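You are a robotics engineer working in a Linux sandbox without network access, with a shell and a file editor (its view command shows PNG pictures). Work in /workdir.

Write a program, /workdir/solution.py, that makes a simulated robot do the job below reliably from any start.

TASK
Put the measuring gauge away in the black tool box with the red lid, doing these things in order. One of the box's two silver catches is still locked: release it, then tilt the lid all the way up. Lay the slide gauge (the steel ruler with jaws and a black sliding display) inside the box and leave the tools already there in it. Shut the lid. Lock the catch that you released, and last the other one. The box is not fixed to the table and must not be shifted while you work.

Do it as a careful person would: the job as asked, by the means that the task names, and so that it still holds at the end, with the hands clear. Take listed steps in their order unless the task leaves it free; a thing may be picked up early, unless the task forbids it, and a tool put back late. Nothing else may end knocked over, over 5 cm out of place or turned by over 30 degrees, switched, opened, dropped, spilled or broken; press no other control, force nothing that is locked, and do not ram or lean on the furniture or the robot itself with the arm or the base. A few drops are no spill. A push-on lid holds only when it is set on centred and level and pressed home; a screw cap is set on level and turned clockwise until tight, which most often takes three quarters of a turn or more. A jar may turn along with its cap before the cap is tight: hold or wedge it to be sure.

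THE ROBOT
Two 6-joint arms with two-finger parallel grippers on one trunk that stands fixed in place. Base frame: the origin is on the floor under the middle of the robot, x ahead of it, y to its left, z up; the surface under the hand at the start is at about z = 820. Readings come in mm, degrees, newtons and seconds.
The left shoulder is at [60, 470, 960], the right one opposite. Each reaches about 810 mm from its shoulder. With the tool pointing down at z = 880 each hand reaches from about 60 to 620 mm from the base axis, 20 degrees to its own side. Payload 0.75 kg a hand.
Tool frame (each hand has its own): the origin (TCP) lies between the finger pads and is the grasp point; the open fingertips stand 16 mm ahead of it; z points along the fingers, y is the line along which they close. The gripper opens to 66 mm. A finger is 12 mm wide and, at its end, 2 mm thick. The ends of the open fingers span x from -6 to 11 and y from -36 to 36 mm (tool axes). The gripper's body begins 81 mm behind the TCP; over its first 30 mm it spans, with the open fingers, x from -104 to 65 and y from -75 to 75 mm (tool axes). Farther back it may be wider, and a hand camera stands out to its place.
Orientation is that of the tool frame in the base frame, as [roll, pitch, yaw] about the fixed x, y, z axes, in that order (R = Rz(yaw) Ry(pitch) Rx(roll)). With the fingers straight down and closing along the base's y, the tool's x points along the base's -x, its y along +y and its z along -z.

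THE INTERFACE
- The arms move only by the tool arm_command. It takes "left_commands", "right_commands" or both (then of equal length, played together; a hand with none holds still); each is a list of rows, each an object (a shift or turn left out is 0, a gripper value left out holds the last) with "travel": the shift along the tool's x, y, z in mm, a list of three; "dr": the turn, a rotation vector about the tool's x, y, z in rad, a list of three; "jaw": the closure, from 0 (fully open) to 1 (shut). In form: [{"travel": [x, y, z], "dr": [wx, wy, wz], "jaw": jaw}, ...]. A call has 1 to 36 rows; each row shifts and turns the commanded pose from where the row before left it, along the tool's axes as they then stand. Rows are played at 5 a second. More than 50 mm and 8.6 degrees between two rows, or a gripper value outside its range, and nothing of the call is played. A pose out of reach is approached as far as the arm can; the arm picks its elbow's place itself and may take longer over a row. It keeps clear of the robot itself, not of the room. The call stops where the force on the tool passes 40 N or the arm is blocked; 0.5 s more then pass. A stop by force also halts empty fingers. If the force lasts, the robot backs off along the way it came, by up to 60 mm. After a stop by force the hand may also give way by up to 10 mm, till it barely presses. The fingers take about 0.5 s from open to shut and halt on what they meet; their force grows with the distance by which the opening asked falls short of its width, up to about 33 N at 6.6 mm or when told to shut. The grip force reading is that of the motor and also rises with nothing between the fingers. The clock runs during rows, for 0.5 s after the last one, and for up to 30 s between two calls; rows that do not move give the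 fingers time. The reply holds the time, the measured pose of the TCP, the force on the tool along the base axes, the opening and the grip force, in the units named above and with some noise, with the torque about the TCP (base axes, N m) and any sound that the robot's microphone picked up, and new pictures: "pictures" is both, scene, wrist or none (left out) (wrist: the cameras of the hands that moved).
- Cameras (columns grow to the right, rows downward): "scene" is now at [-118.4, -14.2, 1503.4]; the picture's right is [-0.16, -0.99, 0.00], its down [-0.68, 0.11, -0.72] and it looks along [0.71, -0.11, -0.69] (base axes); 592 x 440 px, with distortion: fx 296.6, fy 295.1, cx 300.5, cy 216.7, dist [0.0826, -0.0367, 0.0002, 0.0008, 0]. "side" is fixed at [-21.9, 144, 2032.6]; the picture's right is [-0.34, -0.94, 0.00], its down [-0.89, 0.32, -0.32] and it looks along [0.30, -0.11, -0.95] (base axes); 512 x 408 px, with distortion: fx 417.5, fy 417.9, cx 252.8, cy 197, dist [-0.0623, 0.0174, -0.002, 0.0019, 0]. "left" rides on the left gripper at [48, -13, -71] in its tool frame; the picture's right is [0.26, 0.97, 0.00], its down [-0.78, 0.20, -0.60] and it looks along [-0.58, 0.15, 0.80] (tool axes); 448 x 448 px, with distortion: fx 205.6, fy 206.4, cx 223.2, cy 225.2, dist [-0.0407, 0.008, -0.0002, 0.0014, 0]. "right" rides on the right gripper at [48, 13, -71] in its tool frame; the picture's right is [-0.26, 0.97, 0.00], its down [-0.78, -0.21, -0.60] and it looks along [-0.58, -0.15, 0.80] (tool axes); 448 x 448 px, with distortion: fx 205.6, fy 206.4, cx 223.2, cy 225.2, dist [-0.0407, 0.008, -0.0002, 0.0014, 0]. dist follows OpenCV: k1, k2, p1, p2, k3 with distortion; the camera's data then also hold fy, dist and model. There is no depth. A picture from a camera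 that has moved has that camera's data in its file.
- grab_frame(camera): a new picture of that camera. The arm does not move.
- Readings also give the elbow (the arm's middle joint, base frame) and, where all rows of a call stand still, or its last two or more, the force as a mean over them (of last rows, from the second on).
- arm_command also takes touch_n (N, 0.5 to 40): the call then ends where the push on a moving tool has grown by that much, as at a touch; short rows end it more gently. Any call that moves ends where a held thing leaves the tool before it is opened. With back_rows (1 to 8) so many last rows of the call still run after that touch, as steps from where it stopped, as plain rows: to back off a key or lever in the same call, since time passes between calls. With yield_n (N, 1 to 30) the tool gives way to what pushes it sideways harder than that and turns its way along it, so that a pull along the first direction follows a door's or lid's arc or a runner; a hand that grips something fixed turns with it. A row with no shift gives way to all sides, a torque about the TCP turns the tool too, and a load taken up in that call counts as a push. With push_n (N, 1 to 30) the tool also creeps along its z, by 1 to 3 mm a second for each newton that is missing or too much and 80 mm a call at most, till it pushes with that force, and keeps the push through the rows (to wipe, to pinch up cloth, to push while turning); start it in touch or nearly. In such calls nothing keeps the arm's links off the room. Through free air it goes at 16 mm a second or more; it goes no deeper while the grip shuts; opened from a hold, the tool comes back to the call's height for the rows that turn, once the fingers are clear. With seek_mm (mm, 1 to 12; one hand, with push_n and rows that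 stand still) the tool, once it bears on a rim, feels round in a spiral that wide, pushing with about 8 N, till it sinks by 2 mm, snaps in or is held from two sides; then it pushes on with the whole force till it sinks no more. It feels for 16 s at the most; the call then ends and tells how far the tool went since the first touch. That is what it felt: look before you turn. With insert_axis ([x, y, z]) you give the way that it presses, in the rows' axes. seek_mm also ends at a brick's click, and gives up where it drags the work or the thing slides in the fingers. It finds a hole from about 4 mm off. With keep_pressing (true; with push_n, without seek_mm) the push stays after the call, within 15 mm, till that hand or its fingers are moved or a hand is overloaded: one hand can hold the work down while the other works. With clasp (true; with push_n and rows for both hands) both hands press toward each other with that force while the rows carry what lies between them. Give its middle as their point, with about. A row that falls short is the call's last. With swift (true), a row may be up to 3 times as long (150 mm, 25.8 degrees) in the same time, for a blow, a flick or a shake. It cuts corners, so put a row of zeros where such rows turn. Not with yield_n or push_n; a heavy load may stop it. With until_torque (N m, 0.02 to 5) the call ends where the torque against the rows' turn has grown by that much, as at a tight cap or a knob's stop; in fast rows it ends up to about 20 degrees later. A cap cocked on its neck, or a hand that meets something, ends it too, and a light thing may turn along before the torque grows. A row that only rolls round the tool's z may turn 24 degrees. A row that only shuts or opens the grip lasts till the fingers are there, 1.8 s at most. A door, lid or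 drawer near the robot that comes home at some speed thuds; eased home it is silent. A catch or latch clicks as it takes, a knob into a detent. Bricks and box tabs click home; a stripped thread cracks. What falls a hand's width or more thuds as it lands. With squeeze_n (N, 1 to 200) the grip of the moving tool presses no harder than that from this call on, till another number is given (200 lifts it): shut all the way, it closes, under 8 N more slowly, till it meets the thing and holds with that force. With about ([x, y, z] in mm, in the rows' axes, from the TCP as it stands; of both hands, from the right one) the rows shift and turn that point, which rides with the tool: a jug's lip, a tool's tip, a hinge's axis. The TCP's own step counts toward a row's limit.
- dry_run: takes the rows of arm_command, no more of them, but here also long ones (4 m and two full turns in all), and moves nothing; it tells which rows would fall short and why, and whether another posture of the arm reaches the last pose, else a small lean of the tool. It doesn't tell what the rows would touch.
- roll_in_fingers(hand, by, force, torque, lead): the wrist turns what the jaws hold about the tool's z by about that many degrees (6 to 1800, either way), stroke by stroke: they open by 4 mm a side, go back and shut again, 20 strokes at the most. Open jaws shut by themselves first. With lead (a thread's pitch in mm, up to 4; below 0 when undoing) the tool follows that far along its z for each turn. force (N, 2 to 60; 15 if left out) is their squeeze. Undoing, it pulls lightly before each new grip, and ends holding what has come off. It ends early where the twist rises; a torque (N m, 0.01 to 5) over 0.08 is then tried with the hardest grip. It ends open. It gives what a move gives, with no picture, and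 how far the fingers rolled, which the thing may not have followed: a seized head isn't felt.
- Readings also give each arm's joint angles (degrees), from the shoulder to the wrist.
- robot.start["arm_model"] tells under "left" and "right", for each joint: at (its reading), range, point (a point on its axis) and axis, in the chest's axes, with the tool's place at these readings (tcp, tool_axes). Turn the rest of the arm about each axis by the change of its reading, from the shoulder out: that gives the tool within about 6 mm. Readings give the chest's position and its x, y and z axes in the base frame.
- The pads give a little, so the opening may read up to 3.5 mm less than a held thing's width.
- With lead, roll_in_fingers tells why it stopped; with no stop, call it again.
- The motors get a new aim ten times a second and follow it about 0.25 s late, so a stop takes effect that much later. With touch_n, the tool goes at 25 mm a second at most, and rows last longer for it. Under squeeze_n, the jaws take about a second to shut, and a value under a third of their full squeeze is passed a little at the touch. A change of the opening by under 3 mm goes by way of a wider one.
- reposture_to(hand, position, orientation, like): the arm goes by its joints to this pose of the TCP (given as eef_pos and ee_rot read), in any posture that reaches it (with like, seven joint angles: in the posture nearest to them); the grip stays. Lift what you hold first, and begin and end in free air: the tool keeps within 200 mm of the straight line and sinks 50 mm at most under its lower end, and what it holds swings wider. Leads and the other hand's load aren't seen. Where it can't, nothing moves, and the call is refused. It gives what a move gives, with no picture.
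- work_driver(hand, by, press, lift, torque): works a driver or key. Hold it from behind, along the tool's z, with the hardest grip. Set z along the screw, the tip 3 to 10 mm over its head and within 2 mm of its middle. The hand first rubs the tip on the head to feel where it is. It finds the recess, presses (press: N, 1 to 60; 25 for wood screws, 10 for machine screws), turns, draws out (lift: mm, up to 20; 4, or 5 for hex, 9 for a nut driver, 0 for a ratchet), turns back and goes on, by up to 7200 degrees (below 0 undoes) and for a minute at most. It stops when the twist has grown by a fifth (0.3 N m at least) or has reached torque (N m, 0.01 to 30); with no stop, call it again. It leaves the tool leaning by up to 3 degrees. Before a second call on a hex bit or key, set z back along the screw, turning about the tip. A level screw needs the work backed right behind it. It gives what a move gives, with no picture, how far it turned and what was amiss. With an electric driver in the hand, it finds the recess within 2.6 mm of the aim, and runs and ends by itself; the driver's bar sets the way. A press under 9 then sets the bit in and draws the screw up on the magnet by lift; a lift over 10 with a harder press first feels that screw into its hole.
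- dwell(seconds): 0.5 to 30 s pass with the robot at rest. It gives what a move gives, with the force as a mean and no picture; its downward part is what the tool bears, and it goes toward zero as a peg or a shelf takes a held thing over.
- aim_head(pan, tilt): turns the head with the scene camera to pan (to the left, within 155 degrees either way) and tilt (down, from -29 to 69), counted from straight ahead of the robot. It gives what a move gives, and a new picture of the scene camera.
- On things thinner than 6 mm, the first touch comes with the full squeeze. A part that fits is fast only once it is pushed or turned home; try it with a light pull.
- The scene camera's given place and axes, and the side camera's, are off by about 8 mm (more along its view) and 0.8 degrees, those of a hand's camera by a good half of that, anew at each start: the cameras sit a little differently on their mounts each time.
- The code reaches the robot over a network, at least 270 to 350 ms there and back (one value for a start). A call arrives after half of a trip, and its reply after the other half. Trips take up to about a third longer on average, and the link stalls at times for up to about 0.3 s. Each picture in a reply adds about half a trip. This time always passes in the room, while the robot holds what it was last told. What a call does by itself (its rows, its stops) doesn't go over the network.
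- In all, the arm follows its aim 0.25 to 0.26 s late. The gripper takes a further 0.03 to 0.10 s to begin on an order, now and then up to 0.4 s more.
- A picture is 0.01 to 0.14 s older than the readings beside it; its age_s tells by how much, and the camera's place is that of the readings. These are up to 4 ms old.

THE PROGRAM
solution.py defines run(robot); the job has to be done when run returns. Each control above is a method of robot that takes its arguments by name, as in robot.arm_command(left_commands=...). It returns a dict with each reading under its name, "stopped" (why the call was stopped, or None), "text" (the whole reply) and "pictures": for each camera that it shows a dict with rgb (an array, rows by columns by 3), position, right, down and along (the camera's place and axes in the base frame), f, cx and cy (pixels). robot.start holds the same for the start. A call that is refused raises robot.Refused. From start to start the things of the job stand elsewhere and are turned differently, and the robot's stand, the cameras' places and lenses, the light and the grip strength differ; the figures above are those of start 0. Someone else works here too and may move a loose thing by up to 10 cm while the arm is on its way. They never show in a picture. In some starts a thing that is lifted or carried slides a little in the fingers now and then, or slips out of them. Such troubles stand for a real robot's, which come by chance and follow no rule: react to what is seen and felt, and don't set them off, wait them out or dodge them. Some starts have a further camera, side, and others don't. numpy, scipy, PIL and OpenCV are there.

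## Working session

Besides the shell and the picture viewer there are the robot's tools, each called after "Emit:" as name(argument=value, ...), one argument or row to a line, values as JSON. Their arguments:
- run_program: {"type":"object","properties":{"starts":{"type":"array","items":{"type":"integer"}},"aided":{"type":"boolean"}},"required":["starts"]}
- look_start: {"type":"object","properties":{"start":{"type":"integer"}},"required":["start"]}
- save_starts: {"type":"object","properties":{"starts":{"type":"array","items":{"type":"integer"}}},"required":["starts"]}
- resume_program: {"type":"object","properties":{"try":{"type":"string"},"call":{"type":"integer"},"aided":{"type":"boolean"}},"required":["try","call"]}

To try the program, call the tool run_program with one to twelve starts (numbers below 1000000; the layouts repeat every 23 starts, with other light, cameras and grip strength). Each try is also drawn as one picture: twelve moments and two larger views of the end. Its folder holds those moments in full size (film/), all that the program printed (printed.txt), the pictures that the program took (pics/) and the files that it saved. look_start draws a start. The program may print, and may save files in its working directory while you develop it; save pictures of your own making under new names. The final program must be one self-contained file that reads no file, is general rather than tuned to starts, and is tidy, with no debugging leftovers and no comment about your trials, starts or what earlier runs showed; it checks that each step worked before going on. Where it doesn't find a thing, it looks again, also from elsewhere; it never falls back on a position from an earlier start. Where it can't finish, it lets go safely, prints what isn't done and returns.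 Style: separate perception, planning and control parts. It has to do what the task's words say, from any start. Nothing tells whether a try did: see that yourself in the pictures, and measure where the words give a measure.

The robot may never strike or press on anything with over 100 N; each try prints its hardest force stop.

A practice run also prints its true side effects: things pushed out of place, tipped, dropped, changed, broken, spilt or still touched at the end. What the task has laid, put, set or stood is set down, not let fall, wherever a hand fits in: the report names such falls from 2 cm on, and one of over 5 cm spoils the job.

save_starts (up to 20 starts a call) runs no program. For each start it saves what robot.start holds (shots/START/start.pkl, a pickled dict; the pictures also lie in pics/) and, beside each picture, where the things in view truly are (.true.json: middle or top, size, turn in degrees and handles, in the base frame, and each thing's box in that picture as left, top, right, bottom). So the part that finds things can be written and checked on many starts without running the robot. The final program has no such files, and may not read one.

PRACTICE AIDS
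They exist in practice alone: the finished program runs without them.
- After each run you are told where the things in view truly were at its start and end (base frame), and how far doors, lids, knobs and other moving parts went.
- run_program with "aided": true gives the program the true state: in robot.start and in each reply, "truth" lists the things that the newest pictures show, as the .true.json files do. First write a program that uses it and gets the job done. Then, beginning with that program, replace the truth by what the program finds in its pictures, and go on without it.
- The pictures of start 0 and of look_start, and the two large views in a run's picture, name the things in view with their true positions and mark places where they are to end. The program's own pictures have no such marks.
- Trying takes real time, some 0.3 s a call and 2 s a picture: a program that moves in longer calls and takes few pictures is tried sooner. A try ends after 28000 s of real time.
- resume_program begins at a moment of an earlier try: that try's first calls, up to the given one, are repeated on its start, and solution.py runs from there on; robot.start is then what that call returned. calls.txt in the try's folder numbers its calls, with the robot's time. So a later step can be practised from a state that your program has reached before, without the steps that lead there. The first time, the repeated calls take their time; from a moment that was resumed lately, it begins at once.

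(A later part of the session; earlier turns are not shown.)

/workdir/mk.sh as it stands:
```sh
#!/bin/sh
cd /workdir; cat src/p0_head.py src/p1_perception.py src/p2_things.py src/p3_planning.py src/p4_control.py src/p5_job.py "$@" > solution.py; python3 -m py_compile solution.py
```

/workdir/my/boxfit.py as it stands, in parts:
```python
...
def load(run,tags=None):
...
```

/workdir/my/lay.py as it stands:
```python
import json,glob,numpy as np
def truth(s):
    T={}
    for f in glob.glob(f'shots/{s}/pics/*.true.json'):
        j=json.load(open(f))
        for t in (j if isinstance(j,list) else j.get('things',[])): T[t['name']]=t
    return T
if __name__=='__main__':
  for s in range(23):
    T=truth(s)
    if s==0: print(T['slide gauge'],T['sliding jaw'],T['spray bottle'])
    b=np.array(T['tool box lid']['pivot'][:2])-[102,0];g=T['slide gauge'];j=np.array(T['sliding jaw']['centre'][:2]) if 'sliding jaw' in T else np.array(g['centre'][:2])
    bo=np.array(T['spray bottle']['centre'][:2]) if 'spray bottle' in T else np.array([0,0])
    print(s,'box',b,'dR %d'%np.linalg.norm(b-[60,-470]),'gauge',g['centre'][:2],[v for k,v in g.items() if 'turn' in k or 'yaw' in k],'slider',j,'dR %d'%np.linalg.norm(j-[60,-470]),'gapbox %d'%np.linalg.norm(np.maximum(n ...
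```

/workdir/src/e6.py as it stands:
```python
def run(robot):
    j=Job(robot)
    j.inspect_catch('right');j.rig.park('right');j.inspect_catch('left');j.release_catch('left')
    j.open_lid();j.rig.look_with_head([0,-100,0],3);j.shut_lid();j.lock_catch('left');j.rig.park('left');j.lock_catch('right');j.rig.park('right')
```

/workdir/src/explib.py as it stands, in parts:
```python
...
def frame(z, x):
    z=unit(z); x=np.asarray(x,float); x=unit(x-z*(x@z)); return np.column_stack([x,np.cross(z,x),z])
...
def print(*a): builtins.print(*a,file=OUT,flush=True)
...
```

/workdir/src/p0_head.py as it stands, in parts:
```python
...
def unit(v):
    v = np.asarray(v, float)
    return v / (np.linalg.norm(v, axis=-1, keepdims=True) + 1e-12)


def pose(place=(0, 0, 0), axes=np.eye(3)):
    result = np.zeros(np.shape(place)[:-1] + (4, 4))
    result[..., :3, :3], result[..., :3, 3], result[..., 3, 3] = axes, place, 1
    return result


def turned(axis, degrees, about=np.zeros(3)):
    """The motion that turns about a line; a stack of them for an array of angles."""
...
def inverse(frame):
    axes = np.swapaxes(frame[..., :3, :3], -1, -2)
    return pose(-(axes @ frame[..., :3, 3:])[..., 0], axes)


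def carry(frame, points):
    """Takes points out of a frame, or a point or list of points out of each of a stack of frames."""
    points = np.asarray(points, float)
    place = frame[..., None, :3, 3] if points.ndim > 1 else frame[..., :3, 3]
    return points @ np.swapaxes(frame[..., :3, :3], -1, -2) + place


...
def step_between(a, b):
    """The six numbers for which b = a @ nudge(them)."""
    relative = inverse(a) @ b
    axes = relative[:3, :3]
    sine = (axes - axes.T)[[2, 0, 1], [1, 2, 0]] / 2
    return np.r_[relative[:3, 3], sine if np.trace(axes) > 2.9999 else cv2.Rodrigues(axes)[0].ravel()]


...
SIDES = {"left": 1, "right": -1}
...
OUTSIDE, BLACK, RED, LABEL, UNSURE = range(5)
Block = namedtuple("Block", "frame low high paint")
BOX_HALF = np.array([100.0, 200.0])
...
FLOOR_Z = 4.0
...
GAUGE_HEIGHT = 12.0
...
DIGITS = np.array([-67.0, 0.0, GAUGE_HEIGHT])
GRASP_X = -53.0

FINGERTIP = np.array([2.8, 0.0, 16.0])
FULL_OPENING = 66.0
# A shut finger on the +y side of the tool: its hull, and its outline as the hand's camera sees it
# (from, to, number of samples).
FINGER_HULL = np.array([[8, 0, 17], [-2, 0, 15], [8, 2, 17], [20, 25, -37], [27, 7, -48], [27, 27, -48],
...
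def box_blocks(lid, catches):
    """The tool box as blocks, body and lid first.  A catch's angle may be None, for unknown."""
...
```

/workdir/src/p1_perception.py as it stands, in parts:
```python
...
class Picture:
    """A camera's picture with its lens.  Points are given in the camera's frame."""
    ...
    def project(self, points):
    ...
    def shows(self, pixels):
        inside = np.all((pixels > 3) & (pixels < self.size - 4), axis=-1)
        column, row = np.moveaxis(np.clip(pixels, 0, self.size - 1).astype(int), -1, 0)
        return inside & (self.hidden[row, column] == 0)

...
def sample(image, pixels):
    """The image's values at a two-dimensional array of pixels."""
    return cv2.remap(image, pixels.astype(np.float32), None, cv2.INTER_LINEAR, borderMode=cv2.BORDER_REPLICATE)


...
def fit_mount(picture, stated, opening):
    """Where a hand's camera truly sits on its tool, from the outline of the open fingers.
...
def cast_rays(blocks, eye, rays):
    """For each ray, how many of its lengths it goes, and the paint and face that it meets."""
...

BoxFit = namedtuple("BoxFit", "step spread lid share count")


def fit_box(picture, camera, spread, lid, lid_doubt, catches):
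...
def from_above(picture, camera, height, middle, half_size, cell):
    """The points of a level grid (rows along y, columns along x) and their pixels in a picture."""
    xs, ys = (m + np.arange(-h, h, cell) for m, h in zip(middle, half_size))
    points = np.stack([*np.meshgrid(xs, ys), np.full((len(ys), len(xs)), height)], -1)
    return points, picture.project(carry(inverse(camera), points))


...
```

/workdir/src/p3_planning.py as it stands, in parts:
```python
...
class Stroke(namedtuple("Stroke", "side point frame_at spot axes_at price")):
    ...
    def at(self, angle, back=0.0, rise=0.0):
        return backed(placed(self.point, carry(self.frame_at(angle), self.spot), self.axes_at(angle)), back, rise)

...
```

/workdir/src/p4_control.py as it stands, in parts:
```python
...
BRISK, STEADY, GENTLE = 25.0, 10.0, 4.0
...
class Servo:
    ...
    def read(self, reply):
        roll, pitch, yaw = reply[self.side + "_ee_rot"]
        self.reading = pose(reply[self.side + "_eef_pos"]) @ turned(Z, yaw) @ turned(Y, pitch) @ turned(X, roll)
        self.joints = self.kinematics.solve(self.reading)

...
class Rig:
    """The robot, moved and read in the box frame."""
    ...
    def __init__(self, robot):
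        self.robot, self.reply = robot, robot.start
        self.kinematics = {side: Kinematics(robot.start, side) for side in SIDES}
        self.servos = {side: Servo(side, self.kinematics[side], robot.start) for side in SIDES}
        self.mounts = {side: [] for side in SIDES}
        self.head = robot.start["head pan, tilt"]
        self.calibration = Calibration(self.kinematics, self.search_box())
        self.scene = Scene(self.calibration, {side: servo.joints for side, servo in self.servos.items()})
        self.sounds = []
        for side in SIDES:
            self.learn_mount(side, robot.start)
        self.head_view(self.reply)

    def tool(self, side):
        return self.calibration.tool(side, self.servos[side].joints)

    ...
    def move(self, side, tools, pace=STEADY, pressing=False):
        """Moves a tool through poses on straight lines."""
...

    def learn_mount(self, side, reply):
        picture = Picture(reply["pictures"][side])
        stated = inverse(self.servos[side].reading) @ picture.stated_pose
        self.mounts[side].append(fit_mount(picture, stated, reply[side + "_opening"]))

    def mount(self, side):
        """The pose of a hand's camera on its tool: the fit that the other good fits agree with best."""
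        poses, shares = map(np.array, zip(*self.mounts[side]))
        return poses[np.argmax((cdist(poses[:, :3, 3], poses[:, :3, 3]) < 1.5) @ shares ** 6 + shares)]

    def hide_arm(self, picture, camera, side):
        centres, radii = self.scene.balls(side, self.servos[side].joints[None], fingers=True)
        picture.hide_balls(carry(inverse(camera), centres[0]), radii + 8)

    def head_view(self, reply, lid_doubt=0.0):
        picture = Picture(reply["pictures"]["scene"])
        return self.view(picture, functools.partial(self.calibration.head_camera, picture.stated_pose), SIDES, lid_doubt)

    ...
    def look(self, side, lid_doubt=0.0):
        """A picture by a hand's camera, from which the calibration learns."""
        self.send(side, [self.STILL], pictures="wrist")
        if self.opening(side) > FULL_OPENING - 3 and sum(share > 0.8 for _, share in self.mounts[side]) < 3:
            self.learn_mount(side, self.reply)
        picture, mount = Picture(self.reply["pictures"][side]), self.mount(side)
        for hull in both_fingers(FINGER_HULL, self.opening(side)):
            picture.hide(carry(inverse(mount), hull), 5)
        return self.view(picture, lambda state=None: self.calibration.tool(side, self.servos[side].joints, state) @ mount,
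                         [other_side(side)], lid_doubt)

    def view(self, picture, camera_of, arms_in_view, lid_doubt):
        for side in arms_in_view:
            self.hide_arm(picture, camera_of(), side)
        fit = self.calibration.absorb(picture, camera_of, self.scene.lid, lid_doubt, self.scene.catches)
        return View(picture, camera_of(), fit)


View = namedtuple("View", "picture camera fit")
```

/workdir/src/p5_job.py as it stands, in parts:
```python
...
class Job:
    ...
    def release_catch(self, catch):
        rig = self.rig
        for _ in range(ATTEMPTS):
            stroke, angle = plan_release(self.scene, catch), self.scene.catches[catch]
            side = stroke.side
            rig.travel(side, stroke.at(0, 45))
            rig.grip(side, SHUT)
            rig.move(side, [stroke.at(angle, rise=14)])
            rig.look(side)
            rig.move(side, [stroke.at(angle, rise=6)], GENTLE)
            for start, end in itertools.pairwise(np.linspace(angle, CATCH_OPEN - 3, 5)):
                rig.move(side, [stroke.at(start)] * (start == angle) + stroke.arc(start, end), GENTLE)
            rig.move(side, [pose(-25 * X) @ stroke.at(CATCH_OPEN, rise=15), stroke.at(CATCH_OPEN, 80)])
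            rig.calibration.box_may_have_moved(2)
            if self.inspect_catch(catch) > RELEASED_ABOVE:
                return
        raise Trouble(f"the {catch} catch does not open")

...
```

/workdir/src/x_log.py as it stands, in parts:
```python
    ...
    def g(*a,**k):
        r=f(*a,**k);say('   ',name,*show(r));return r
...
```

```bash
cd /workdir; cat runs/008_start2/out.txt
```

```text
    fit_mount [43.1,-12.1,-64.0] 0.85
    fit_mount [49.6,9.3,-65.3] 0.89
0 __init__>__init__>head_view VIEW h fit 0.98 479 lid 0.0 jump [-22.9,7.1,6.8] box [501.8,46.9] 0.7
1 inspect_catch>travel r [-168,-80,250] e [2.2,0.1,0.5] F [-10,-21,-10] l0.1 r70.0 t-0.0 408,140 408,-80
    fit_mount [49.6,9.4,-65.3] 0.91
2 inspect_catch>look VIEW r fit 0.93 296 lid -0.0 jump [-5.1,13.6,4.5] box [504.9,35.6] 0.5
    measure_catch 70.0 0.58
3 park r [-212,-503,327] e [-1.1,-0.1,1.7] F [12,0,9] l0.1 r70.0 t-0.0 408,140 408,-80
4 inspect_catch>travel l [-168,80,251] e [2.0,-0.3,0.6] F [-8,15,-8] l0.1 r70.0 t-0.0 408,140 408,-80
    fit_mount [43.1,-12.1,-64.0] 0.85
5 inspect_catch>look VIEW l fit 0.95 336 lid -0.0 jump [-0.2,6.4,2.0] box [507.2,35.7] 0.4
    measure_catch 0.0 0.71
6 release_catch>travel l [-136,110,180] e [0.1,-0.3,-3.1] F [11,-17,4] l0.1 r70.0 t-0.0 408,140 408,-80
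8 release_catch>move l [-121,111,158] e [0.0,1.0,2.8] F [-1,-2,6] l0.1 r70.0 t-0.0 408,140 408,-80
9 release_catch>look VIEW l fit 0.91 175 lid 0.0 jump [-0.3,-0.3,-1.5] box [507.4,35.5] 0.5
10 release_catch>move l [-120,110,148] e [1.3,-0.1,0.7] F [-1,-1,5] l0.1 r70.0 t-0.0 408,140 408,-80
Traceback (most recent call last):
  File "solution.py", line 1242, in run
    try:_run(robot)
        ~~~~^^^^^^^
  File "solution.py", line 1191, in run
    j.inspect_catch('right');j.rig.park('right');j.inspect_catch('left');j.release_catch('left')
                                                                         ~~~~~~~~~~~~~~~^^^^^^^^
  File "solution.py", line 1096, in release_catch
    rig.move(side, [stroke.at(start)] * (start == angle) + stroke.arc(start, end), GENTLE)
                   ~~~~~~~~~~~~~~~~~~~^~~~~~~~~~~~~~~~~~
TypeError: can't multiply sequence by non-int of type 'numpy.bool'

cpu 2.31
```

```bash
cd /workdir && python3 - <<'EOF'
s=open('src/p5_job.py').read()
s=s.replace('''            rig.move(side, [stroke.at(angle, rise=6)], GENTLE)
''','''            rig.move(side, [stroke.at(angle, rise=6)], GENTLE)
            rig.move(side, [stroke.at(angle)], GENTLE)
''').replace("[stroke.at(start)] * (start == angle) + stroke.arc","stroke.arc")
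open('src/p5_job.py','w').write(s)
EOF
./mk.sh src/e6.py src/x_log.py; wc -l src/p*.py
```

```text
  249 src/p0_head.py
  352 src/p1_perception.py
   20 src/p2_things.py
  227 src/p3_planning.py
  209 src/p4_control.py
  132 src/p5_job.py
 1189 total
```

Emit:
run_program(
  starts=[2],
  aided=true,
)

```text
start 2: the program crashed; ended at 85 s after 35 calls; force stops 0; side effects: tool box lid is still touched; picture: runs/009_start2/film.png
truly, at the start (base frame, mm): left catch middle [396.0, 140.0, 938.0], turned to 0.1 degrees (shut 0.0, open 70.0); tool box lid middle [508.0, 30.0, 978.0], turned to -0.0 degrees (shut 0.0, open 105.0); slide gauge middle [345.0, -483.0, 826.0], turned -120.0 degrees; right catch middle [382.0, -80.0, 912.0], turned to 70.0 degrees (shut 0.0, open 70.0); sliding jaw middle [390.0, -439.0, 828.0], slid to 0.0 (shut 0.0, open 125.0); spray bottle trigger middle [680.0, -569.0, 1000.0], turned to -0.0 degrees (shut 0.0, open 20.0)
truly, at the end (base frame, mm): left catch middle [382.0, 140.0, 912.0], turned to 70.0 degrees (shut 0.0, open 70.0); tool box lid middle [527.0, 30.0, 1012.0], turned to 20.4 degrees (shut 0.0, open 105.0); slide gauge middle [345.0, -483.0, 826.0], turned -120.0 degrees; tool box top [510.0, 30.0, 824.0], turned -90.0 degrees; right catch middle [382.0, -80.0, 912.0], turned to 70.0 degrees (shut 0.0, open 70.0); grip paste tin middle [460.0, -115.0, 837.0], turned -90.0 degrees; insulating tape middle [530.0, -100.0, 833.0], turned -90.0 degrees; tool box middle [509.0, 30.0, 882.0], turned -90.0 degrees; tape measure middle [470.0, 180.0, 857.0], turned -90.0 degrees; torque wrench middle [570.0, 38.0, 840.0], turned -90.0 degrees; sliding jaw middle [390.0, -439.0, 828.0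], slid to 0.0 (shut 0.0, open 125.0); spray bottle middle [670.0, -540.0, 932.0], turned 110.0 degrees; spray bottle trigger middle [680.0, -569.0, 1000.0], turned to -0.0 degrees (shut 0.0, open 20.0); thru axle middle [710.0, 283.0, 864.0], turned -41.0 degrees
truly, parts that move: left catch turns from 0 (shut) to 70 (open) degrees: 0.1 at the start, 0.1 to 70 on the way, 70 at the end; tool box lid turns from 0 (shut) to 105 (open) degrees: -0 at the start, -0 to 20.4 on the way, 20.4 at the end; right catch turns from 0 (shut) to 70 (open) degrees: 70 at the start, 70 to 70 on the way, 70 at the end; sliding jaw slides from 0 (shut) to 125 (open) mm: 0 at the start, 0 to 0 on the way, 0 at the end; spray bottle trigger turns from 0 (shut) to 20 (open) degrees: -0 at the start, -0 to -0 on the way, -0 at the end; red rebound knob turns from 0 (shut) to 180 (open) degrees: 0 at the start, 0 to 0 on the way, 0 at the end
Traceback (most recent call last):
  File "solution.py", line 1243, in run
    try:_run(robot)
        ~~~~^^^^^^^
  File "solution.py", line 1193, in run
    j.open_lid();j.rig.look_with_head([0,-100,0],3);j.shut_lid();j.lock_catch('left');j.rig.park('left');j.lock_catch('right');j.rig.park('right')
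    ~~~~~~~~~~^^
  File "solution.py", line 1158, in open_lid
    self.engage(fork, angle)
    ~~~~~~~~~~~^^^^^^^^^^^^^
  File "solution.py", line 1137, in engage
    rig.look(side, lid_doubt=2 * (self.scene.lid > 0))
    ~~~~~~~~^^^^^^^^^^^^^^^^^^^^^^^^^^^^^^^^^^^^^^^^^^
  File "solution.py", line 1045, in look
    return self.view(picture, lambda state=None: self.calibration.tool(side, self.servos[side].joints, state) @ mount,
           ~~~~~~~~~^^^^^^^^^^^^^^^^^^^^^^^^^^^^^^^^^^^^^^^^^^^^^^^^^^^^^^^^^^^^^^^^^^^^^^^^^^^^^^^^^^^^^^^^^^^^^^^^^^
  File "solution.py", line 1227, in _view
    v=_view0(self,picture,camera_of,arms,lid_doubt)
  File "solution.py", line 1051, in view
    fit = self.calibration.absorb(picture, camera_of, self.scene.lid, lid_doubt, self.scene.catches)
  File "solution.py", line 590, in absorb
    fit = fit_box(picture, camera, expected, lid, lid_doubt, catches)
  File "solution.py", line 474, in fit_box
    prior[:6, :6], prior[6, 6] = np.linalg.inv(spread), max(lid_doubt, 0.01) ** -2
                                                        ~~~~~~~~~~~~~~~~~~~~~^^~~~
ValueError: Integers to negative integer powers are not allowed.
```

```bash
cd /workdir; tail -n +18 runs/009_start2/out.txt | sed 's/release_catch>//;s/open_lid>//;s/shut_lid>//;s/lock_catch>//;s/ 408,140 408,-80//;s/l70.0 r70.0 //'
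```

```text
12 move l [-134,109,131] e [-0.5,-0.5,-2.5] F [12,-17,2] l20.1 r70.0 t-0.0
13 move l [-143,110,123] e [0.5,-0.1,0.3] F [12,-16,2] l33.3 r70.0 t-0.0
14 move l [-151,110,110] e [-1.0,0.1,0.2] F [1,-3,8] l50.8 r70.0 t-0.0
15 move l [-153,109,95] e [-1.4,-0.5,-0.0] F [0,-3,8] t-0.0
16 move l [-179,111,167] e [0.5,1.2,-0.9] F [0,1,-10] t-0.0
17 inspect_catch>travel l [-171,80,249] e [-1.2,-0.2,-1.2] F [-9,17,-10] t-0.0
    fit_mount [43.2,-12.3,-64.3] 0.81
19 inspect_catch>look VIEW l fit 0.93 329 lid -0.0 jump [0.0,0.1,0.4] box [507.4,35.1] 0.5
    measure_catch 66.0 0.64
20 travel r [-40,-240,192] e [-1.3,0.4,-0.7] F [1,-2,4] t-0.0
    fit_mount [44.9,11.4,-55.6] 0.57
21 look VIEW r fit 0.93 266 lid -0.0 jump [-3.9,5.9,-4.5] box [506.7,33.0] 0.1
23 travel l [-167,26,152] e [2.1,3.7,-2.2] F [1,-4,6] t-0.0
24 look VIEW l fit 0.88 299 lid -0.0 jump [-1.2,-2.2,0.1] box [506.3,33.2] 0.2
25 engage>move l [-143,16,150] e [2.6,1.9,-1.7] F [-6,14,2] t-0.0
26 engage>look VIEW l fit 0.88 271 lid -0.0 jump [0.1,-0.0,-0.3] box [506.3,33.1] 0.2
27 engage>move l [-139,11,148] e [0.3,-0.1,-2.0] F [-6,12,3] t-0.0
28 engage>move l [-112,1,146] e [-0.1,0.4,0.1] F [-8,14,3] t-0.0
29 engage>move l [-104,-2,146] e [-0.3,-0.4,0.9] F [-7,13,4] t-0.0
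30 swing_lid>move l [-102,0,165] e [1.1,1.3,-6.9] F [-1,-1,-13] t3.1
31 swing_lid>move l [-100,-1,198] e [-0.5,0.2,-0.9] F [-1,0,-13] t11.9
32 swing_lid>move l [-93,-2,226] e [-1.0,-0.4,1.1] F [-2,2,-12] t19.7
    fit_mount [44.9,11.3,-55.8] 0.57
33 lid_seen_by>look VIEW r fit 0.80 206 lid 20.2 jump [-0.3,-0.1,0.1] box [506.4,33.2] 0.2
34 engage>move r [-37,-214,192] e [0.5,0.9,-4.6] F [0,-1,-8] t20.3
    fit_mount [45.0,11.5,-55.4] 0.57
Traceback (most recent call last):
  File "solution.py", line 1243, in run
    try:_run(robot)
        ~~~~^^^^^^^
  File "solution.py", line 1193, in run
    j.open_lid();j.rig.look_with_head([0,-100,0],3);j.shut_lid();j.lock_catch('left');j.rig.park('left');j.lock_catch('right');j.rig.park('right')
    ~~~~~~~~~~^^
  File "solution.py", line 1158, in open_lid
    self.engage(fork, angle)
    ~~~~~~~~~~~^^^^^^^^^^^^^
  File "solution.py", line 1137, in engage
    rig.look(side, lid_doubt=2 * (self.scene.lid > 0))
    ~~~~~~~~^^^^^^^^^^^^^^^^^^^^^^^^^^^^^^^^^^^^^^^^^^
  File "solution.py", line 1045, in look
    return self.view(picture, lambda state=None: self.calibration.tool(side, self.servos[side].joints, state) @ mount,
           ~~~~~~~~~^^^^^^^^^^^^^^^^^^^^^^^^^^^^^^^^^^^^^^^^^^^^^^^^^^^^^^^^^^^^^^^^^^^^^^^^^^^^^^^^^^^^^^^^^^^^^^^^^^
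  File "solution.py", line 1227, in _view
    v=_view0(self,picture,camera_of,arms,lid_doubt)
  File "solution.py", line 1051, in view
    fit = self.calibration.absorb(picture, camera_of, self.scene.lid, lid_doubt, self.scene.catches)
  File "solution.py", line 590, in absorb
    fit = fit_box(picture, camera, expected, lid, lid_doubt, catches)
  File "solution.py", line 474, in fit_box
    prior[:6, :6], prior[6, 6] = np.linalg.inv(spread), max(lid_doubt, 0.01) ** -2
                                                        ~~~~~~~~~~~~~~~~~~~~~^^~~~
ValueError: Integers to negative integer powers are not allowed.

cpu 4.94
```

```bash
cd /workdir && python3 - <<'EOF'
s=open('src/p5_job.py').read()
s=s.replace("lid_doubt=2 * (self.scene.lid > 0)","lid_doubt=2.0 if self.scene.lid else 0.0")
open('src/p5_job.py','w').write(s)
s=open('src/p4_control.py').read()
a=s.index('    def learn_mount(');b=s.index('    def hide_arm(')
s=s[:a]+'''    def learn_mount(self, side, reply):
        """Finds a hand's camera on its tool.  The brightest of several pictures sets the dark fingers off best."""
        data = reply["pictures"][side]
        self.backdrops[side].append(data["rgb"])
        picture = Picture({**data, "rgb": np.max(self.backdrops[side], 0)})
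        stated = inverse(self.servos[side].reading) @ picture.stated_pose
        self.mounts[side].append(fit_mount(picture, stated, reply[side + "_opening"]))

    def mount(self, side):
        return max(self.mounts[side], key=lambda fit: fit[1])[0]

'''+s[b:]
s=s.replace('''        self.mounts = {side: [] for side in SIDES}
''','''        self.mounts, self.backdrops = ({side: [] for side in SIDES} for _ in range(2))
''').replace("sum(share > 0.8 for _, share in self.mounts[side]) < 3","len(self.mounts[side]) < 3")
open('src/p4_control.py','w').write(s)
EOF
./mk.sh src/e6.py src/x_log.py
```

```text
(no output)
```

Emit:
run_program(
  starts=[2],
  aided=true,
)

```text
start 2: the program ran to its end; ended at 316 s after 126 calls; force stops 0; side effects: none; picture: runs/010_start2/film.png
truly, at the start (base frame, mm): left catch middle [396.0, 140.0, 938.0], turned to 0.1 degrees (shut 0.0, open 70.0); tool box lid middle [508.0, 30.0, 978.0], turned to -0.0 degrees (shut 0.0, open 105.0); slide gauge middle [345.0, -483.0, 826.0], turned -120.0 degrees; right catch middle [382.0, -80.0, 912.0], turned to 70.0 degrees (shut 0.0, open 70.0); sliding jaw middle [390.0, -439.0, 828.0], slid to 0.0 (shut 0.0, open 125.0); spray bottle trigger middle [680.0, -569.0, 1000.0], turned to -0.0 degrees (shut 0.0, open 20.0)
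truly, at the end (base frame, mm): left catch middle [397.0, 140.0, 938.0], turned to 0.1 degrees (shut 0.0, open 70.0); tool box lid middle [508.0, 30.0, 978.0], turned to -0.0 degrees (shut 0.0, open 105.0); slide gauge middle [345.0, -483.0, 826.0], turned -120.0 degrees; right catch middle [396.0, -80.0, 938.0], turned to 0.1 degrees (shut 0.0, open 70.0); sliding jaw middle [390.0, -439.0, 828.0], slid to 0.0 (shut 0.0, open 125.0); spray bottle trigger middle [680.0, -569.0, 1000.0], turned to -0.0 degrees (shut 0.0, open 20.0)
truly, parts that move: left catch turns from 0 (shut) to 70 (open) degrees: 0.1 at the start, 0.1 to 70 on the way, 0.1 at the end; tool box lid turns from 0 (shut) to 105 (open) degrees: -0 at the start, -0 to 105 on the way, -0 at the end; right catch turns from 0 (shut) to 70 (open) degrees: 70 at the start, 0.1 to 70 on the way, 0.1 at the end; sliding jaw slides from 0 (shut) to 125 (open) mm: 0 at the start, 0 to 0 on the way, 0 at the end; spray bottle trigger turns from 0 (shut) to 20 (open) degrees: -0 at the start, -0 to -0 on the way, -0 at the end; red rebound knob turns from 0 (shut) to 180 (open) degrees: 0 at the start, 0 to 0 on the way, 0 at the end
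```

```bash
cd /workdir; grep fit_mount runs/010_start2/out.txt; tail -n +42 runs/010_start2/out.txt | sed 's/release_catch>//;s/open_lid>//;s/shut_lid>//;s/lock_catch>//;s/ 408,140 408,-80//;s/l70.0 r70.0 //;s/>move//;s/>look//'
```

```text
    fit_mount [43.1,-12.1,-64.0] 0.85
    fit_mount [49.6,9.3,-65.3] 0.89
    fit_mount [49.6,9.3,-65.2] 0.94
    fit_mount [43.1,-12.1,-64.0] 0.94
    fit_mount [43.2,-12.0,-64.0] 0.96
    fit_mount [49.6,9.4,-65.8] 0.98
35 engage VIEW r fit 0.92 207 lid 20.5 jump [0.2,0.0,-0.0] box [506.2,33.1] 0.3
36 engage r [-37,-209,195] e [0.7,-1.0,0.1] F [-12,-3,3] t20.5
37 engage r [-38,-177,197] e [-0.4,0.8,1.2] F [-14,-5,2] t20.7
38 engage r [-38,-169,195] e [-0.0,1.2,-0.1] F [-15,-7,2] t20.9
39 swing_lid l [-97,-2,213] e [-1.6,0.1,0.5] F [1,-4,4] t16.0
40 swing_lid l [-97,-1,203] e [1.6,0.5,3.4] F [2,-2,8] t14.5
41 move l [-163,22,216] e [0.5,-0.3,6.8] F [6,-15,-5] t14.4
42 swing_lid r [-17,-169,207] e [-0.9,1.4,-16.0] F [-2,0,-11] t22.3
43 swing_lid r [12,-172,246] e [1.7,-1.0,-0.3] F [-3,-2,-10] t39.4
44 swing_lid r [41,-171,268] e [-0.7,-0.5,4.7] F [-18,-5,-1] t51.8
45 swing_lid r [75,-171,274] e [-0.6,0.1,-0.5] F [-16,-5,0] t62.6
46 swing_lid r [112,-173,278] e [0.8,-0.8,-0.3] F [-20,-5,-1] t85.3
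47 swing_lid r [146,-173,276] e [-0.2,-0.1,0.2] F [-20,-6,-1] t97.8
48 swing_lid r [180,-172,265] e [-0.3,1.8,-0.8] F [-24,-7,-2] t105.0
49 move r [146,-234,264] e [0.9,1.1,-1.7] F [23,4,-3] t105.0
50 lid_seen_by VIEW r fit 0.63 164 lid 106.5 jump [2.6,0.6,-4.0] box [505.5,32.5] 0.1
52 park l [-212,444,330] e [-1.8,-0.2,6.2] F [2,-1,-8] t105.0
53 park r [-213,-502,329] e [-5.4,1.8,4.9] F [11,2,9] t105.0
54 look_with_head>head_view VIEW h fit 0.79 500 lid 108.0 jump [-8.2,-0.9,-0.5] box [506.6,33.2] 0.1
55 travel r [146,-235,262] e [0.4,-0.5,-3.5] F [-18,-4,1] t105.0
56 lid_seen_by VIEW r fit 0.61 160 lid 106.6 jump [1.4,0.6,-2.3] box [506.4,32.8] 0.0
58 travel l [-162,25,204] e [2.1,2.5,-6.0] F [1,-2,5] t105.0
59 engage r [161,-213,262] e [-0.9,0.1,-1.8] F [-21,-6,-1] t105.0
60 engage VIEW r fit 0.64 167 lid 106.5 jump [0.1,0.1,-0.2] box [506.4,32.6] 0.1
61 engage r [166,-207,264] e [0.8,-0.3,-0.1] F [-21,-5,0] t105.0
62 engage r [180,-181,264] e [-0.7,0.0,-0.4] F [-22,-7,0] t105.0
63 engage r [185,-173,263] e [0.7,0.6,-0.8] F [-24,-7,-1] t105.0
64 swing_lid r [154,-173,262] e [4.1,-0.3,-13.3] F [27,8,-2] t100.2
65 swing_lid r [115,-173,279] e [2.0,-0.7,-0.3] F [24,6,-3] t85.8
66 swing_lid r [75,-171,277] e [-1.4,0.6,1.9] F [19,6,-3] t72.0
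67 swing_lid r [39,-169,262] e [-2.3,1.9,-2.2] F [20,7,-4] t49.9
68 swing_lid r [8,-169,245] e [-1.7,1.5,-1.3] F [15,6,-8] t38.1
69 swing_lid r [-19,-170,226] e [-1.5,-0.2,3.9] F [0,4,3] t27.6
70 swing_lid r [-39,-171,194] e [0.4,-0.7,0.6] F [0,3,3] t14.6
71 lid_seen_by VIEW l fit 0.85 178 lid 14.7 jump [-1.2,0.2,1.1] box [506.8,32.3] 0.1
72 engage l [-142,13,203] e [-0.7,-0.8,-1.5] F [-6,14,1] t14.3
73 engage VIEW l fit 0.85 157 lid 14.5 jump [-0.2,0.5,0.3] box [506.6,32.2] 0.1
74 engage l [-135,12,203] e [-0.5,0.4,-1.0] F [-7,14,1] t14.1
75 engage l [-105,1,200] e [1.0,0.0,0.1] F [-8,14,2] t14.0
76 engage l [-99,-1,199] e [0.1,0.2,0.4] F [-9,14,1] t13.9
77 swing_lid l [-96,-3,204] e [-0.5,-1.5,-7.0] F [-2,2,-10] t13.8
78 swing_lid l [-93,-3,215] e [-1.2,-1.8,-8.6] F [-3,0,-13] t16.5
79 move r [-38,-240,198] e [1.0,0.3,5.0] F [16,3,-6] t17.0
80 swing_lid l [-100,0,200] e [-0.4,1.4,2.3] F [2,-3,4] t12.2
81 swing_lid l [-103,-2,172] e [0.6,-0.3,-0.0] F [3,-4,4] t4.4
82 swing_lid l [-104,-2,149] e [-0.1,-0.1,3.5] F [2,-3,6] t-0.0
83 move l [-168,21,158] e [1.0,-1.2,3.4] F [6,-15,-7] t-0.0
85 park l [-214,445,330] e [-2.4,1.2,5.8] F [1,-1,-9] t-0.0
86 park r [-213,-500,325] e [-4.8,3.3,0.9] F [2,1,-9] t-0.0
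87 travel l [-185,117,80] e [-0.2,-0.9,0.2] F [1,-4,6] t-0.0
88 look VIEW l fit 0.92 199 lid -0.0 jump [-0.5,-0.9,-0.5] box [507.0,32.6] 0.1
90 move l [-162,100,62] e [0.7,-1.6,-0.8] F [-6,11,6] t-0.0
91 settle l [-163,103,58] e [-0.2,1.3,-4.1] F [4,-11,-10] t-0.0
92 settle l [-161,103,61] e [1.1,1.0,-1.1] F [1,3,-10] t-0.0
93 settle l [-162,101,62] e [-0.1,-1.1,-0.6] F [0,0,-11] t-0.0
94 move l [-143,102,70] e [-0.0,0.4,-1.0] F [5,-11,-12] l67.0 r70.0 t-0.0
95 move l [-145,103,83] e [-0.4,0.7,0.1] F [5,-10,-11] l53.5 r70.0 t-0.0
96 move l [-143,100,96] e [-1.1,-1.9,0.2] F [-2,2,-13] l40.0 r70.0 t-0.0
97 move l [-138,101,108] e [-0.4,-0.6,0.7] F [-2,1,-11] l24.7 r70.0 t-0.0
98 move l [-133,103,113] e [-0.4,1.1,0.2] F [-2,1,-12] l16.0 r70.0 t-0.0
99 move l [-130,102,116] e [0.1,0.1,-0.5] F [-4,2,-11] l11.4 r70.0 t-0.0
100 move l [-128,101,117] e [-0.0,-0.3,-1.2] F [-3,0,-11] l8.9 r70.0 t-0.0
   !! 101 click None
101 move l [-127,101,121] e [-0.2,-0.6,0.7] F [-2,0,-11] l0.1 r70.0 t-0.0
102 move l [-168,102,117] e [0.5,-0.1,-0.6] F [7,-13,-7] l0.1 r70.0 t-0.0
103 inspect_catch>travel l [-174,76,252] e [-3.7,-3.7,2.2] F [-11,15,-10] l0.1 r70.0 t-0.0
105 inspect_catch VIEW l fit 0.93 336 lid -0.0 jump [1.0,0.4,-0.1] box [506.2,32.4] 0.2
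    measure_catch 0.0 0.71
106 park l [-212,441,327] e [-1.0,-3.4,3.5] F [12,-1,9] l0.1 r70.0 t-0.0
108 travel r [-181,-121,80] e [3.1,-3.0,0.5] F [1,3,6] l0.1 r70.0 t-0.0
109 look VIEW r fit 0.97 200 lid -0.0 jump [-1.6,2.2,1.1] box [507.5,33.0] 0.4
111 move r [-160,-102,63] e [2.2,-0.2,0.6] F [-5,-12,6] l0.1 r70.0 t-0.0
112 settle r [-161,-104,61] e [1.5,-1.9,-1.5] F [2,2,5] l0.1 r70.0 t-0.0
113 settle r [-161,-103,61] e [1.0,-1.0,-1.4] F [-2,-10,6] l0.1 r70.0 t-0.0
114 settle r [-163,-101,62] e [-0.5,0.5,-0.3] F [0,-4,-4] l0.1 r70.0 t-0.0
115 move r [-144,-104,64] e [-0.8,-1.8,-6.3] F [3,12,-11] l0.1 r70.0 t-0.0
116 move r [-146,-101,81] e [-1.2,0.6,-2.5] F [-1,0,-11] l0.1 r56.1 t-0.0
117 move r [-143,-100,96] e [-0.7,2.0,-0.1] F [-2,-1,-11] l0.1 r38.9 t-0.0
118 move r [-138,-102,107] e [-0.5,-0.6,0.4] F [-2,1,-11] l0.1 r24.3 t-0.0
119 move r [-133,-102,114] e [0.0,-0.6,0.7] F [-1,1,-11] l0.1 r15.1 t-0.0
120 move r [-131,-101,116] e [-0.3,1.0,0.1] F [-2,0,-10] l0.1 r10.6 t-0.0
   !! 121 click None
121 move r [-129,-101,119] e [-0.3,0.8,1.3] F [4,14,-8] l0.1 r0.1 t-0.0
122 move r [-168,-102,117] e [0.8,0.0,-0.8] F [5,13,-7] l0.1 r0.1 t-0.0
123 inspect_catch>travel r [-170,-80,251] e [-0.1,0.1,0.8] F [-11,-20,-12] l0.1 r0.1 t-0.0
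125 inspect_catch VIEW r fit 0.94 311 lid -0.0 jump [0.5,-0.6,1.2] box [507.2,32.9] 0.2
    measure_catch 0.0 0.65
126 park r [-212,-500,331] e [-2.5,3.7,5.6] F [11,2,8] l0.1 r0.1 t-0.0
cpu 10.16
```

```bash
cd /workdir && python3 - <<'EOF'
s=open('src/p2_things.py').read()
s+='''class Plan:
    """A view's picture laid onto a level plane of the box frame."""

    def __init__(self, view, height, middle=(0, 0), half_size=(520, 860), cell=3.0):
        self.points, pixels = from_above(view.picture, view.camera, height, middle, half_size, cell)
        self.seen = view.picture.shows(pixels) & ((self.points - view.camera[:3, 3]) @ view.camera[:3, 2] > 0)
        self.colour = sample(view.picture.colour, pixels)
        self.red, self.green, self.blue = cv2.split(self.colour)
        self.cell = cell

    def patches(self, mask, least_area):
        """The points of each connected patch that is seen of a mask, the largest first."""
        _, labels, stats, _ = cv2.connectedComponentsWithStats((mask & self.seen).astype(np.uint8))
        areas = stats[1:, cv2.CC_STAT_AREA] * self.cell ** 2
        return [self.points[labels == index + 1] for index in np.argsort(-areas) if areas[index] >= least_area]

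    def density(self, mask, blur):
        """A function that tells, for an array of points, how much of their surroundings the mask covers."""
        smooth = cv2.GaussianBlur(mask.astype(np.float32), (0, 0), blur / self.cell)
        return lambda points: sample(smooth, (points[..., :2] - self.points[0, 0, :2]) / self.cell)


def gauge_outline():
    """Points on the gauge's outline, and the outward direction at each."""
    points, outward = [], []
    for start, end, count in GAUGE_OUTLINE:
        points.append(np.linspace(start, end, count))
        outward.append(np.tile(unit(np.cross(np.subtract(end, start), Z)), (count, 1)))
    return np.vstack(points), np.vstack(outward)


def fit_gauge(view, digits):
    """The pose of a level gauge with its digits near a point that suits the picture best, and how well."""
    picture, (points, outward) = view.picture, gauge_outline()
    pixel_size = np.linalg.norm(digits - view.camera[:3, 3]) / picture.focal[0]
    best, score = pose(digits - DIGITS), 0.0
    for shift, yaws, gap in ((6, np.arange(0, 360, 2), 4), (3, np.arange(-3, 3.1), 3), (1.6, np.arange(-1, 1.1, 0.5), 2)):
        shifts = [(x, y, 0) for x, y in itertools.product(np.linspace(-shift, shift, 5), repeat=2)]
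        trials = (best @ turned(Z, yaws, DIGITS)[:, None] @ pose(shifts)).reshape(-1, 4, 4)
        gap = np.clip(1.5 * pixel_size, gap, 5)
        pixels = [picture.project(carry(inverse(view.camera) @ trials, points + k * gap * outward)) for k in (-1, 1, 3)]
        inside, outside, beyond = (np.log(sample(picture.colour, p) + 15) for p in pixels)
        contrast = np.linalg.norm(inside - outside, axis=-1) - 0.5 * np.linalg.norm(outside - beyond, axis=-1)
        seen = np.all([picture.shows(p) for p in pixels], 0)
        scores = np.sum(np.tanh(contrast / 0.4).clip(0) * seen, 1) / (seen.sum(1) + 0.25 * len(points))
        best, score = trials[scores.argmax()], scores.max()
    return best, score


def find_digits(view, height):
    """Where the picture shows the glowing cyan of the gauge's digits, on a level plane."""
    plan = Plan(view, height)
    cyan = np.minimum(plan.green, plan.blue) - plan.red - np.abs(plan.green - plan.blue) / 2
    glowing = cv2.dilate((cyan > 0.1 * (plan.green + plan.red) + 8).astype(np.uint8), np.ones((3, 3), np.uint8))
    return [(patch.min(0) + patch.max(0)) / 2 for patch in plan.patches(glowing > 0, 120) if np.ptp(patch, axis=0).max() < 70]


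def is_in_box(point):
    return bool(np.all(np.abs(point[..., :2]) < BOX_HALF))


def find_gauge(view):
    """The pose of the gauge, lying on the table or on the box's floor; or None."""
    eye, fits = view.camera[:3, 3], []
    for digits in find_digits(view, GAUGE_HEIGHT)[:4]:
        if is_in_box(digits):
            digits = digits + (eye - digits) * FLOOR_Z / (eye - digits)[2]
        fits.append(fit_gauge(view, digits))
    gauge, score = max(fits, key=lambda fit: fit[1], default=(None, 0))
    return gauge if score > 0.3 else None


def find_bottle(view):
    """Blocks round the green spray bottle, if its foot is in view."""
    plan, eye = Plan(view, 0), view.camera[:3, 3]
    green = plan.green - np.maximum(plan.red, plan.blue) > 0.1 * (plan.green + plan.red) + 3
    unseen = plan.density(~plan.seen, 8)
    for patch in plan.patches(green, 5000):
        near = patch[np.argsort(np.linalg.norm(patch - eye, axis=1))[:60]].mean(0)
        behind_box = np.isfinite(cast_rays(box_blocks(0, {}), eye, (near - eye)[None])[0][0])
        if not behind_box and unseen(near[None, None]) < 0.1:
            foot = pose(near + 15 * unit((near - eye) * [1, 1, 0]))
            return [Block(foot, np.array([-half, -half, low]), np.array([half, half, high]), OUTSIDE)
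                    for half, low, high in ((35, 0, 160), (62, 160, 230))]
    return []


def map_box_floor(view):
    """How cluttered the box's floor is round a point: walls, edges and colours count, and what is not seen."""
    plan = Plan(view, FLOOR_Z, half_size=BOX_HALF + 30)
    shade = np.log(plan.colour + 15)
    edges = cv2.morphologyEx(shade, cv2.MORPH_GRADIENT, np.ones((3, 3), np.uint8)).max(-1) > 0.25
    tint = shade - shade.mean(-1, keepdims=True)
    floor = np.all(np.abs(plan.points[..., :2]) < BOX_HALF - 8, -1) & plan.seen
    coloured = np.linalg.norm(tint - np.median(tint[floor], 0), axis=-1) > 0.2
    return plan.density(edges | coloured | ~floor, 12)


def map_table(view):
    """How much of the table round a point is not bare wood."""
    plan = Plan(view, 0)
    wood = (plan.red > plan.green) & (plan.green > 0.55 * plan.red) & (plan.blue < 0.75 * plan.red) & (plan.red > 70)
    return plan.density(~(wood & plan.seen), 15)


'''
open('src/p2_things.py','w').write(s)
s=open('src/p0_head.py').read()
s=s.replace('''GRASP_X = -53.0
''','''GRASP_X = -53.0
# Stretches of its outline, counterclockwise (from, to, number of samples): beam, slider, jaws.
GAUGE_OUTLINE = [((-22, -8, 4), (97, -8, 4), 15), ((110, -6, 4), (110, 6, 4), 3), ((97, 8, 4), (-22, 8, 4), 15),
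                 ((-33, 15, 6), (-91, 15, 6), 9), ((-76, -15, 6), (-44, -15, 6), 5),
                 ((-110, 6, 4), (-110, -6, 4), 3), ((-106, -18, 4), (-101, -42, 4), 4), ((-88, -42, 4), (-83, -24, 4), 3)]
''')
open('src/p0_head.py','w').write(s)
s=open('src/p4_control.py').read()
s=s.replace('''View = namedtuple("View", "picture camera fit")


''','')
open('src/p4_control.py','w').write(s)
s=open('src/p1_perception.py').read()
s=s.replace('''BoxFit = namedtuple("BoxFit", "step spread lid share count")
''','''BoxFit = namedtuple("BoxFit", "step spread lid share count")
View = namedtuple("View", "picture camera fit")
''')
open('src/p1_perception.py','w').write(s)
EOF
cat > my/t_g.py <<'EOF'
import pickle,sys,time
sys.path.insert(0,'my')
from lay import truth
exec(''.join(open(f'src/{f}.py').read() for f in('p0_head','p1_perception','p2_things','p3_planning','p4_control')))
class R: pass
for s in range(int(sys.argv[1]),int(sys.argv[2])):
    r=R();r.start=pickle.load(open(f'shots/{s}/start.pkl','rb'));T=truth(s);g=T['slide gauge'];rig=Rig(r)
    b=np.array(T['tool box lid']['pivot'])-[102,0,120]
    G=pose(np.array([*g['centre'][:2],820])-b)@turned(Z,g['yaw'])@pose([0,15,0])
    rig.send=lambda *a,**k:None
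    out=[]
    for v in (rig.head_view(r.start),rig.look('right')):
        t=time.time();D=find_digits(v,12);F=sorted([fit_gauge(v,d) for d in D[:4]],key=lambda f:-f[1])
        B=find_bottle(v)
        out.append('%s %s | bottle %s'%([round(float(f[1]),2) for f in F],(step_between(G,F[0][0])*[1,1,1,57,57,57])[[0,1,5]].round() if F else None,((B[0].frame[:2,3]+b[:2])-(T['spray bottle']['centre'][:2] if 'spray bottle' in T else np.zeros(2))).round() if B else None))
    print(s,' || '.join(out),'%.1f'%(time.time()-t))
EOF
OMP_NUM_THREADS=1 timeout 500 python3 my/t_g.py 0 40
```

```text
0 [0.62] [-3.  8. -3.] | bottle [27. 16.] || [0.64] [-0.  2.  0.] | bottle [54. 20.] 0.2
1 [0.65] [-9.  6. -0.] | bottle [23. 15.] || [0.65] [-13.  23.  -0.] | bottle [48. -1.] 0.2
2 [0.58] [ 1.  6. -1.] | bottle [ 689. -521.] || [0.59] [ 7. 11. -5.] | bottle [ 724. -558.] 0.2
3 [0.7] [ 3.  6. -0.] | bottle [25. 16.] || [0.55] [-4.  4. -0.] | bottle [58.  9.] 0.2
4 [0.71] [ 3.  4. -1.] | bottle [30. 12.] || [0.58] [ 5. 10.  0.] | bottle [72. 21.] 0.2
5 [0.62] [ 3.  1. -0.] | bottle [34. 15.] || [] None | bottle [68. 27.] 0.1
6 [0.64] [-2.  3. -0.] | bottle [14. 20.] || [0.65] [ 2. -4. -1.] | bottle [60. 18.] 0.2
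7 [0.59] [-2.  6. -1.] | bottle [27. 15.] || [0.67] [-5.  5. -0.] | bottle [56. 16.] 0.2
8 [0.63] [ 3.  4. -0.] | bottle [25. 15.] || [0.63] [-1.  2. -2.] | bottle [55.  7.] 0.2
9 [0.61] [ 2. 11. -0.] | bottle [25. 19.] || [] None | bottle [74. 12.] 0.1
10 [0.75] [2. 2. 0.] | bottle [ 811. -424.] || [0.6] [-16.  -0.   2.] | bottle [ 820. -398.] 0.2
11 [0.6] [ 3.  5. -3.] | bottle [28. 15.] || [0.66] [-4.  0. -0.] | bottle [71. 15.] 0.2
12 [0.72] [ 3.  6. -1.] | bottle [25. 15.] || [0.66] [-1.  2.  1.] | bottle [45. 25.] 0.2
13 [0.61] [ 4.  3. -3.] | bottle [32. 13.] || [0.54] [-1.  4. -0.] | bottle [71. 14.] 0.2
14 [0.69] [3. 4. 0.] | bottle [22. 17.] || [0.56] [-3. 10. -0.] | bottle [67. 14.] 0.2
15 [0.64] [-1.  7. -1.] | bottle [23. 15.] || [0.65] [ -6. -23.  -1.] | bottle [27. 34.] 0.2
16 [0.67] [ 2.  1. -0.] | bottle [ 692. -523.] || [0.5] [ 0.  2. -0.] | bottle [ 724. -513.] 0.2
17 [0.72] [ 2.  5. -0.] | bottle [25. 15.] || [0.55] [ -7. -10.  -3.] | bottle [36. 15.] 0.2
18 [0.73] [ 2.  3. -0.] | bottle [24. 17.] || [0.6] [-1.  5. -1.] | bottle [53. 15.] 0.2
19 [0.65] [ 1.  3. -1.] | bottle [ 638. -675.] || [0.56] [-2. -1.  0.] | bottle [ 652. -679.] 0.2
20 [0.53] [ 1. 12. -0.] | bottle [29. 16.] || [0.55] [12. 12. -2.] | bottle [80. 11.] 0.2
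21 [0.72] [ 2.  1. -1.] | bottle [29. 12.] || [0.46] [ 2. -5. -4.] | bottle [77. -1.] 0.2
22 [0.53] [-1. 12. -3.] | bottle [37.  9.] || [0.66] [-5.  3. -1.] | bottle [59. 20.] 0.2
23 [0.57] [-2.  9. -3.] | bottle [31. 11.] || [0.65] [-7.  8. -0.] | bottle [65. 22.] 0.2
24 [0.65] [-3.  3.  0.] | bottle [22. 20.] || [0.65] [-7. 30. -0.] | bottle [39. -5.] 0.2
25 [0.64] [ 1.  6. -1.] | bottle [ 692. -522.] || [0.64] [-5.  3. -4.] | bottle [ 720. -537.] 0.2
26 [0.68] [ 4.  5. -0.] | bottle [32.  9.] || [0.57] [-4. -1. -3.] | bottle [55. 13.] 0.2
27 [0.72] [ 3.  5. -1.] | bottle [34. 14.] || [0.63] [ 0.  6. -2.] | bottle [68.  5.] 0.2
28 [0.64] [ 3.  2. -1.] | bottle [29. 21.] || [0.43] [2. 9. 1.] | bottle [65. 28.] 0.2
29 [0.61] [-2.  2. -0.] | bottle [27. 13.] || [0.64] [24. 33.  2.] | bottle [68. 57.] 0.2
30 [0.59] [-6. 11. -4.] | bottle [36. 10.] || [0.68] [10.  1. -0.] | bottle [42. 18.] 0.2
31 [0.64] [ 1.  4. -0.] | bottle [25. 19.] || [0.61] [ 6.  2. -0.] | bottle [56.  2.] 0.2
32 [0.6] [ 4. 12. -1.] | bottle [24. 19.] || [] None | bottle [77. 13.] 0.1
33 [0.74] [3. 2. 0.] | bottle [ 808. -421.] || [0.58] [-22.  -6.   3.] | bottle [ 816. -397.] 0.2
34 [0.61] [ 2.  8. -1.] | bottle [37. 13.] || [0.67] [-22.   3.   1.] | bottle [59. 38.] 0.2
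35 [0.73] [ 3.  6. -0.] | bottle [19. 17.] || [0.65] [1. 2. 1.] | bottle [49. 24.] 0.2
36 [0.64] [-2.  2. -0.] | bottle [24. 16.] || [0.64] [ 1. 10. -2.] | bottle [64. 24.] 0.1
37 [0.72] [2. 5. 0.] | bottle [41. 10.] || [0.57] [-2.  8. -0.] | bottle [61. 13.] 0.2
38 [0.57] [-2.  6. -1.] | bottle [18. 21.] || [0.64] [ -9. -16.   1.] | bottle [28. 36.] 0.2
39 [0.64] [ 3.  3. -0.] | bottle [ 692. -520.] || [0.49] [ 3.  1. -2.] | bottle [ 723. -511.] 0.2
```

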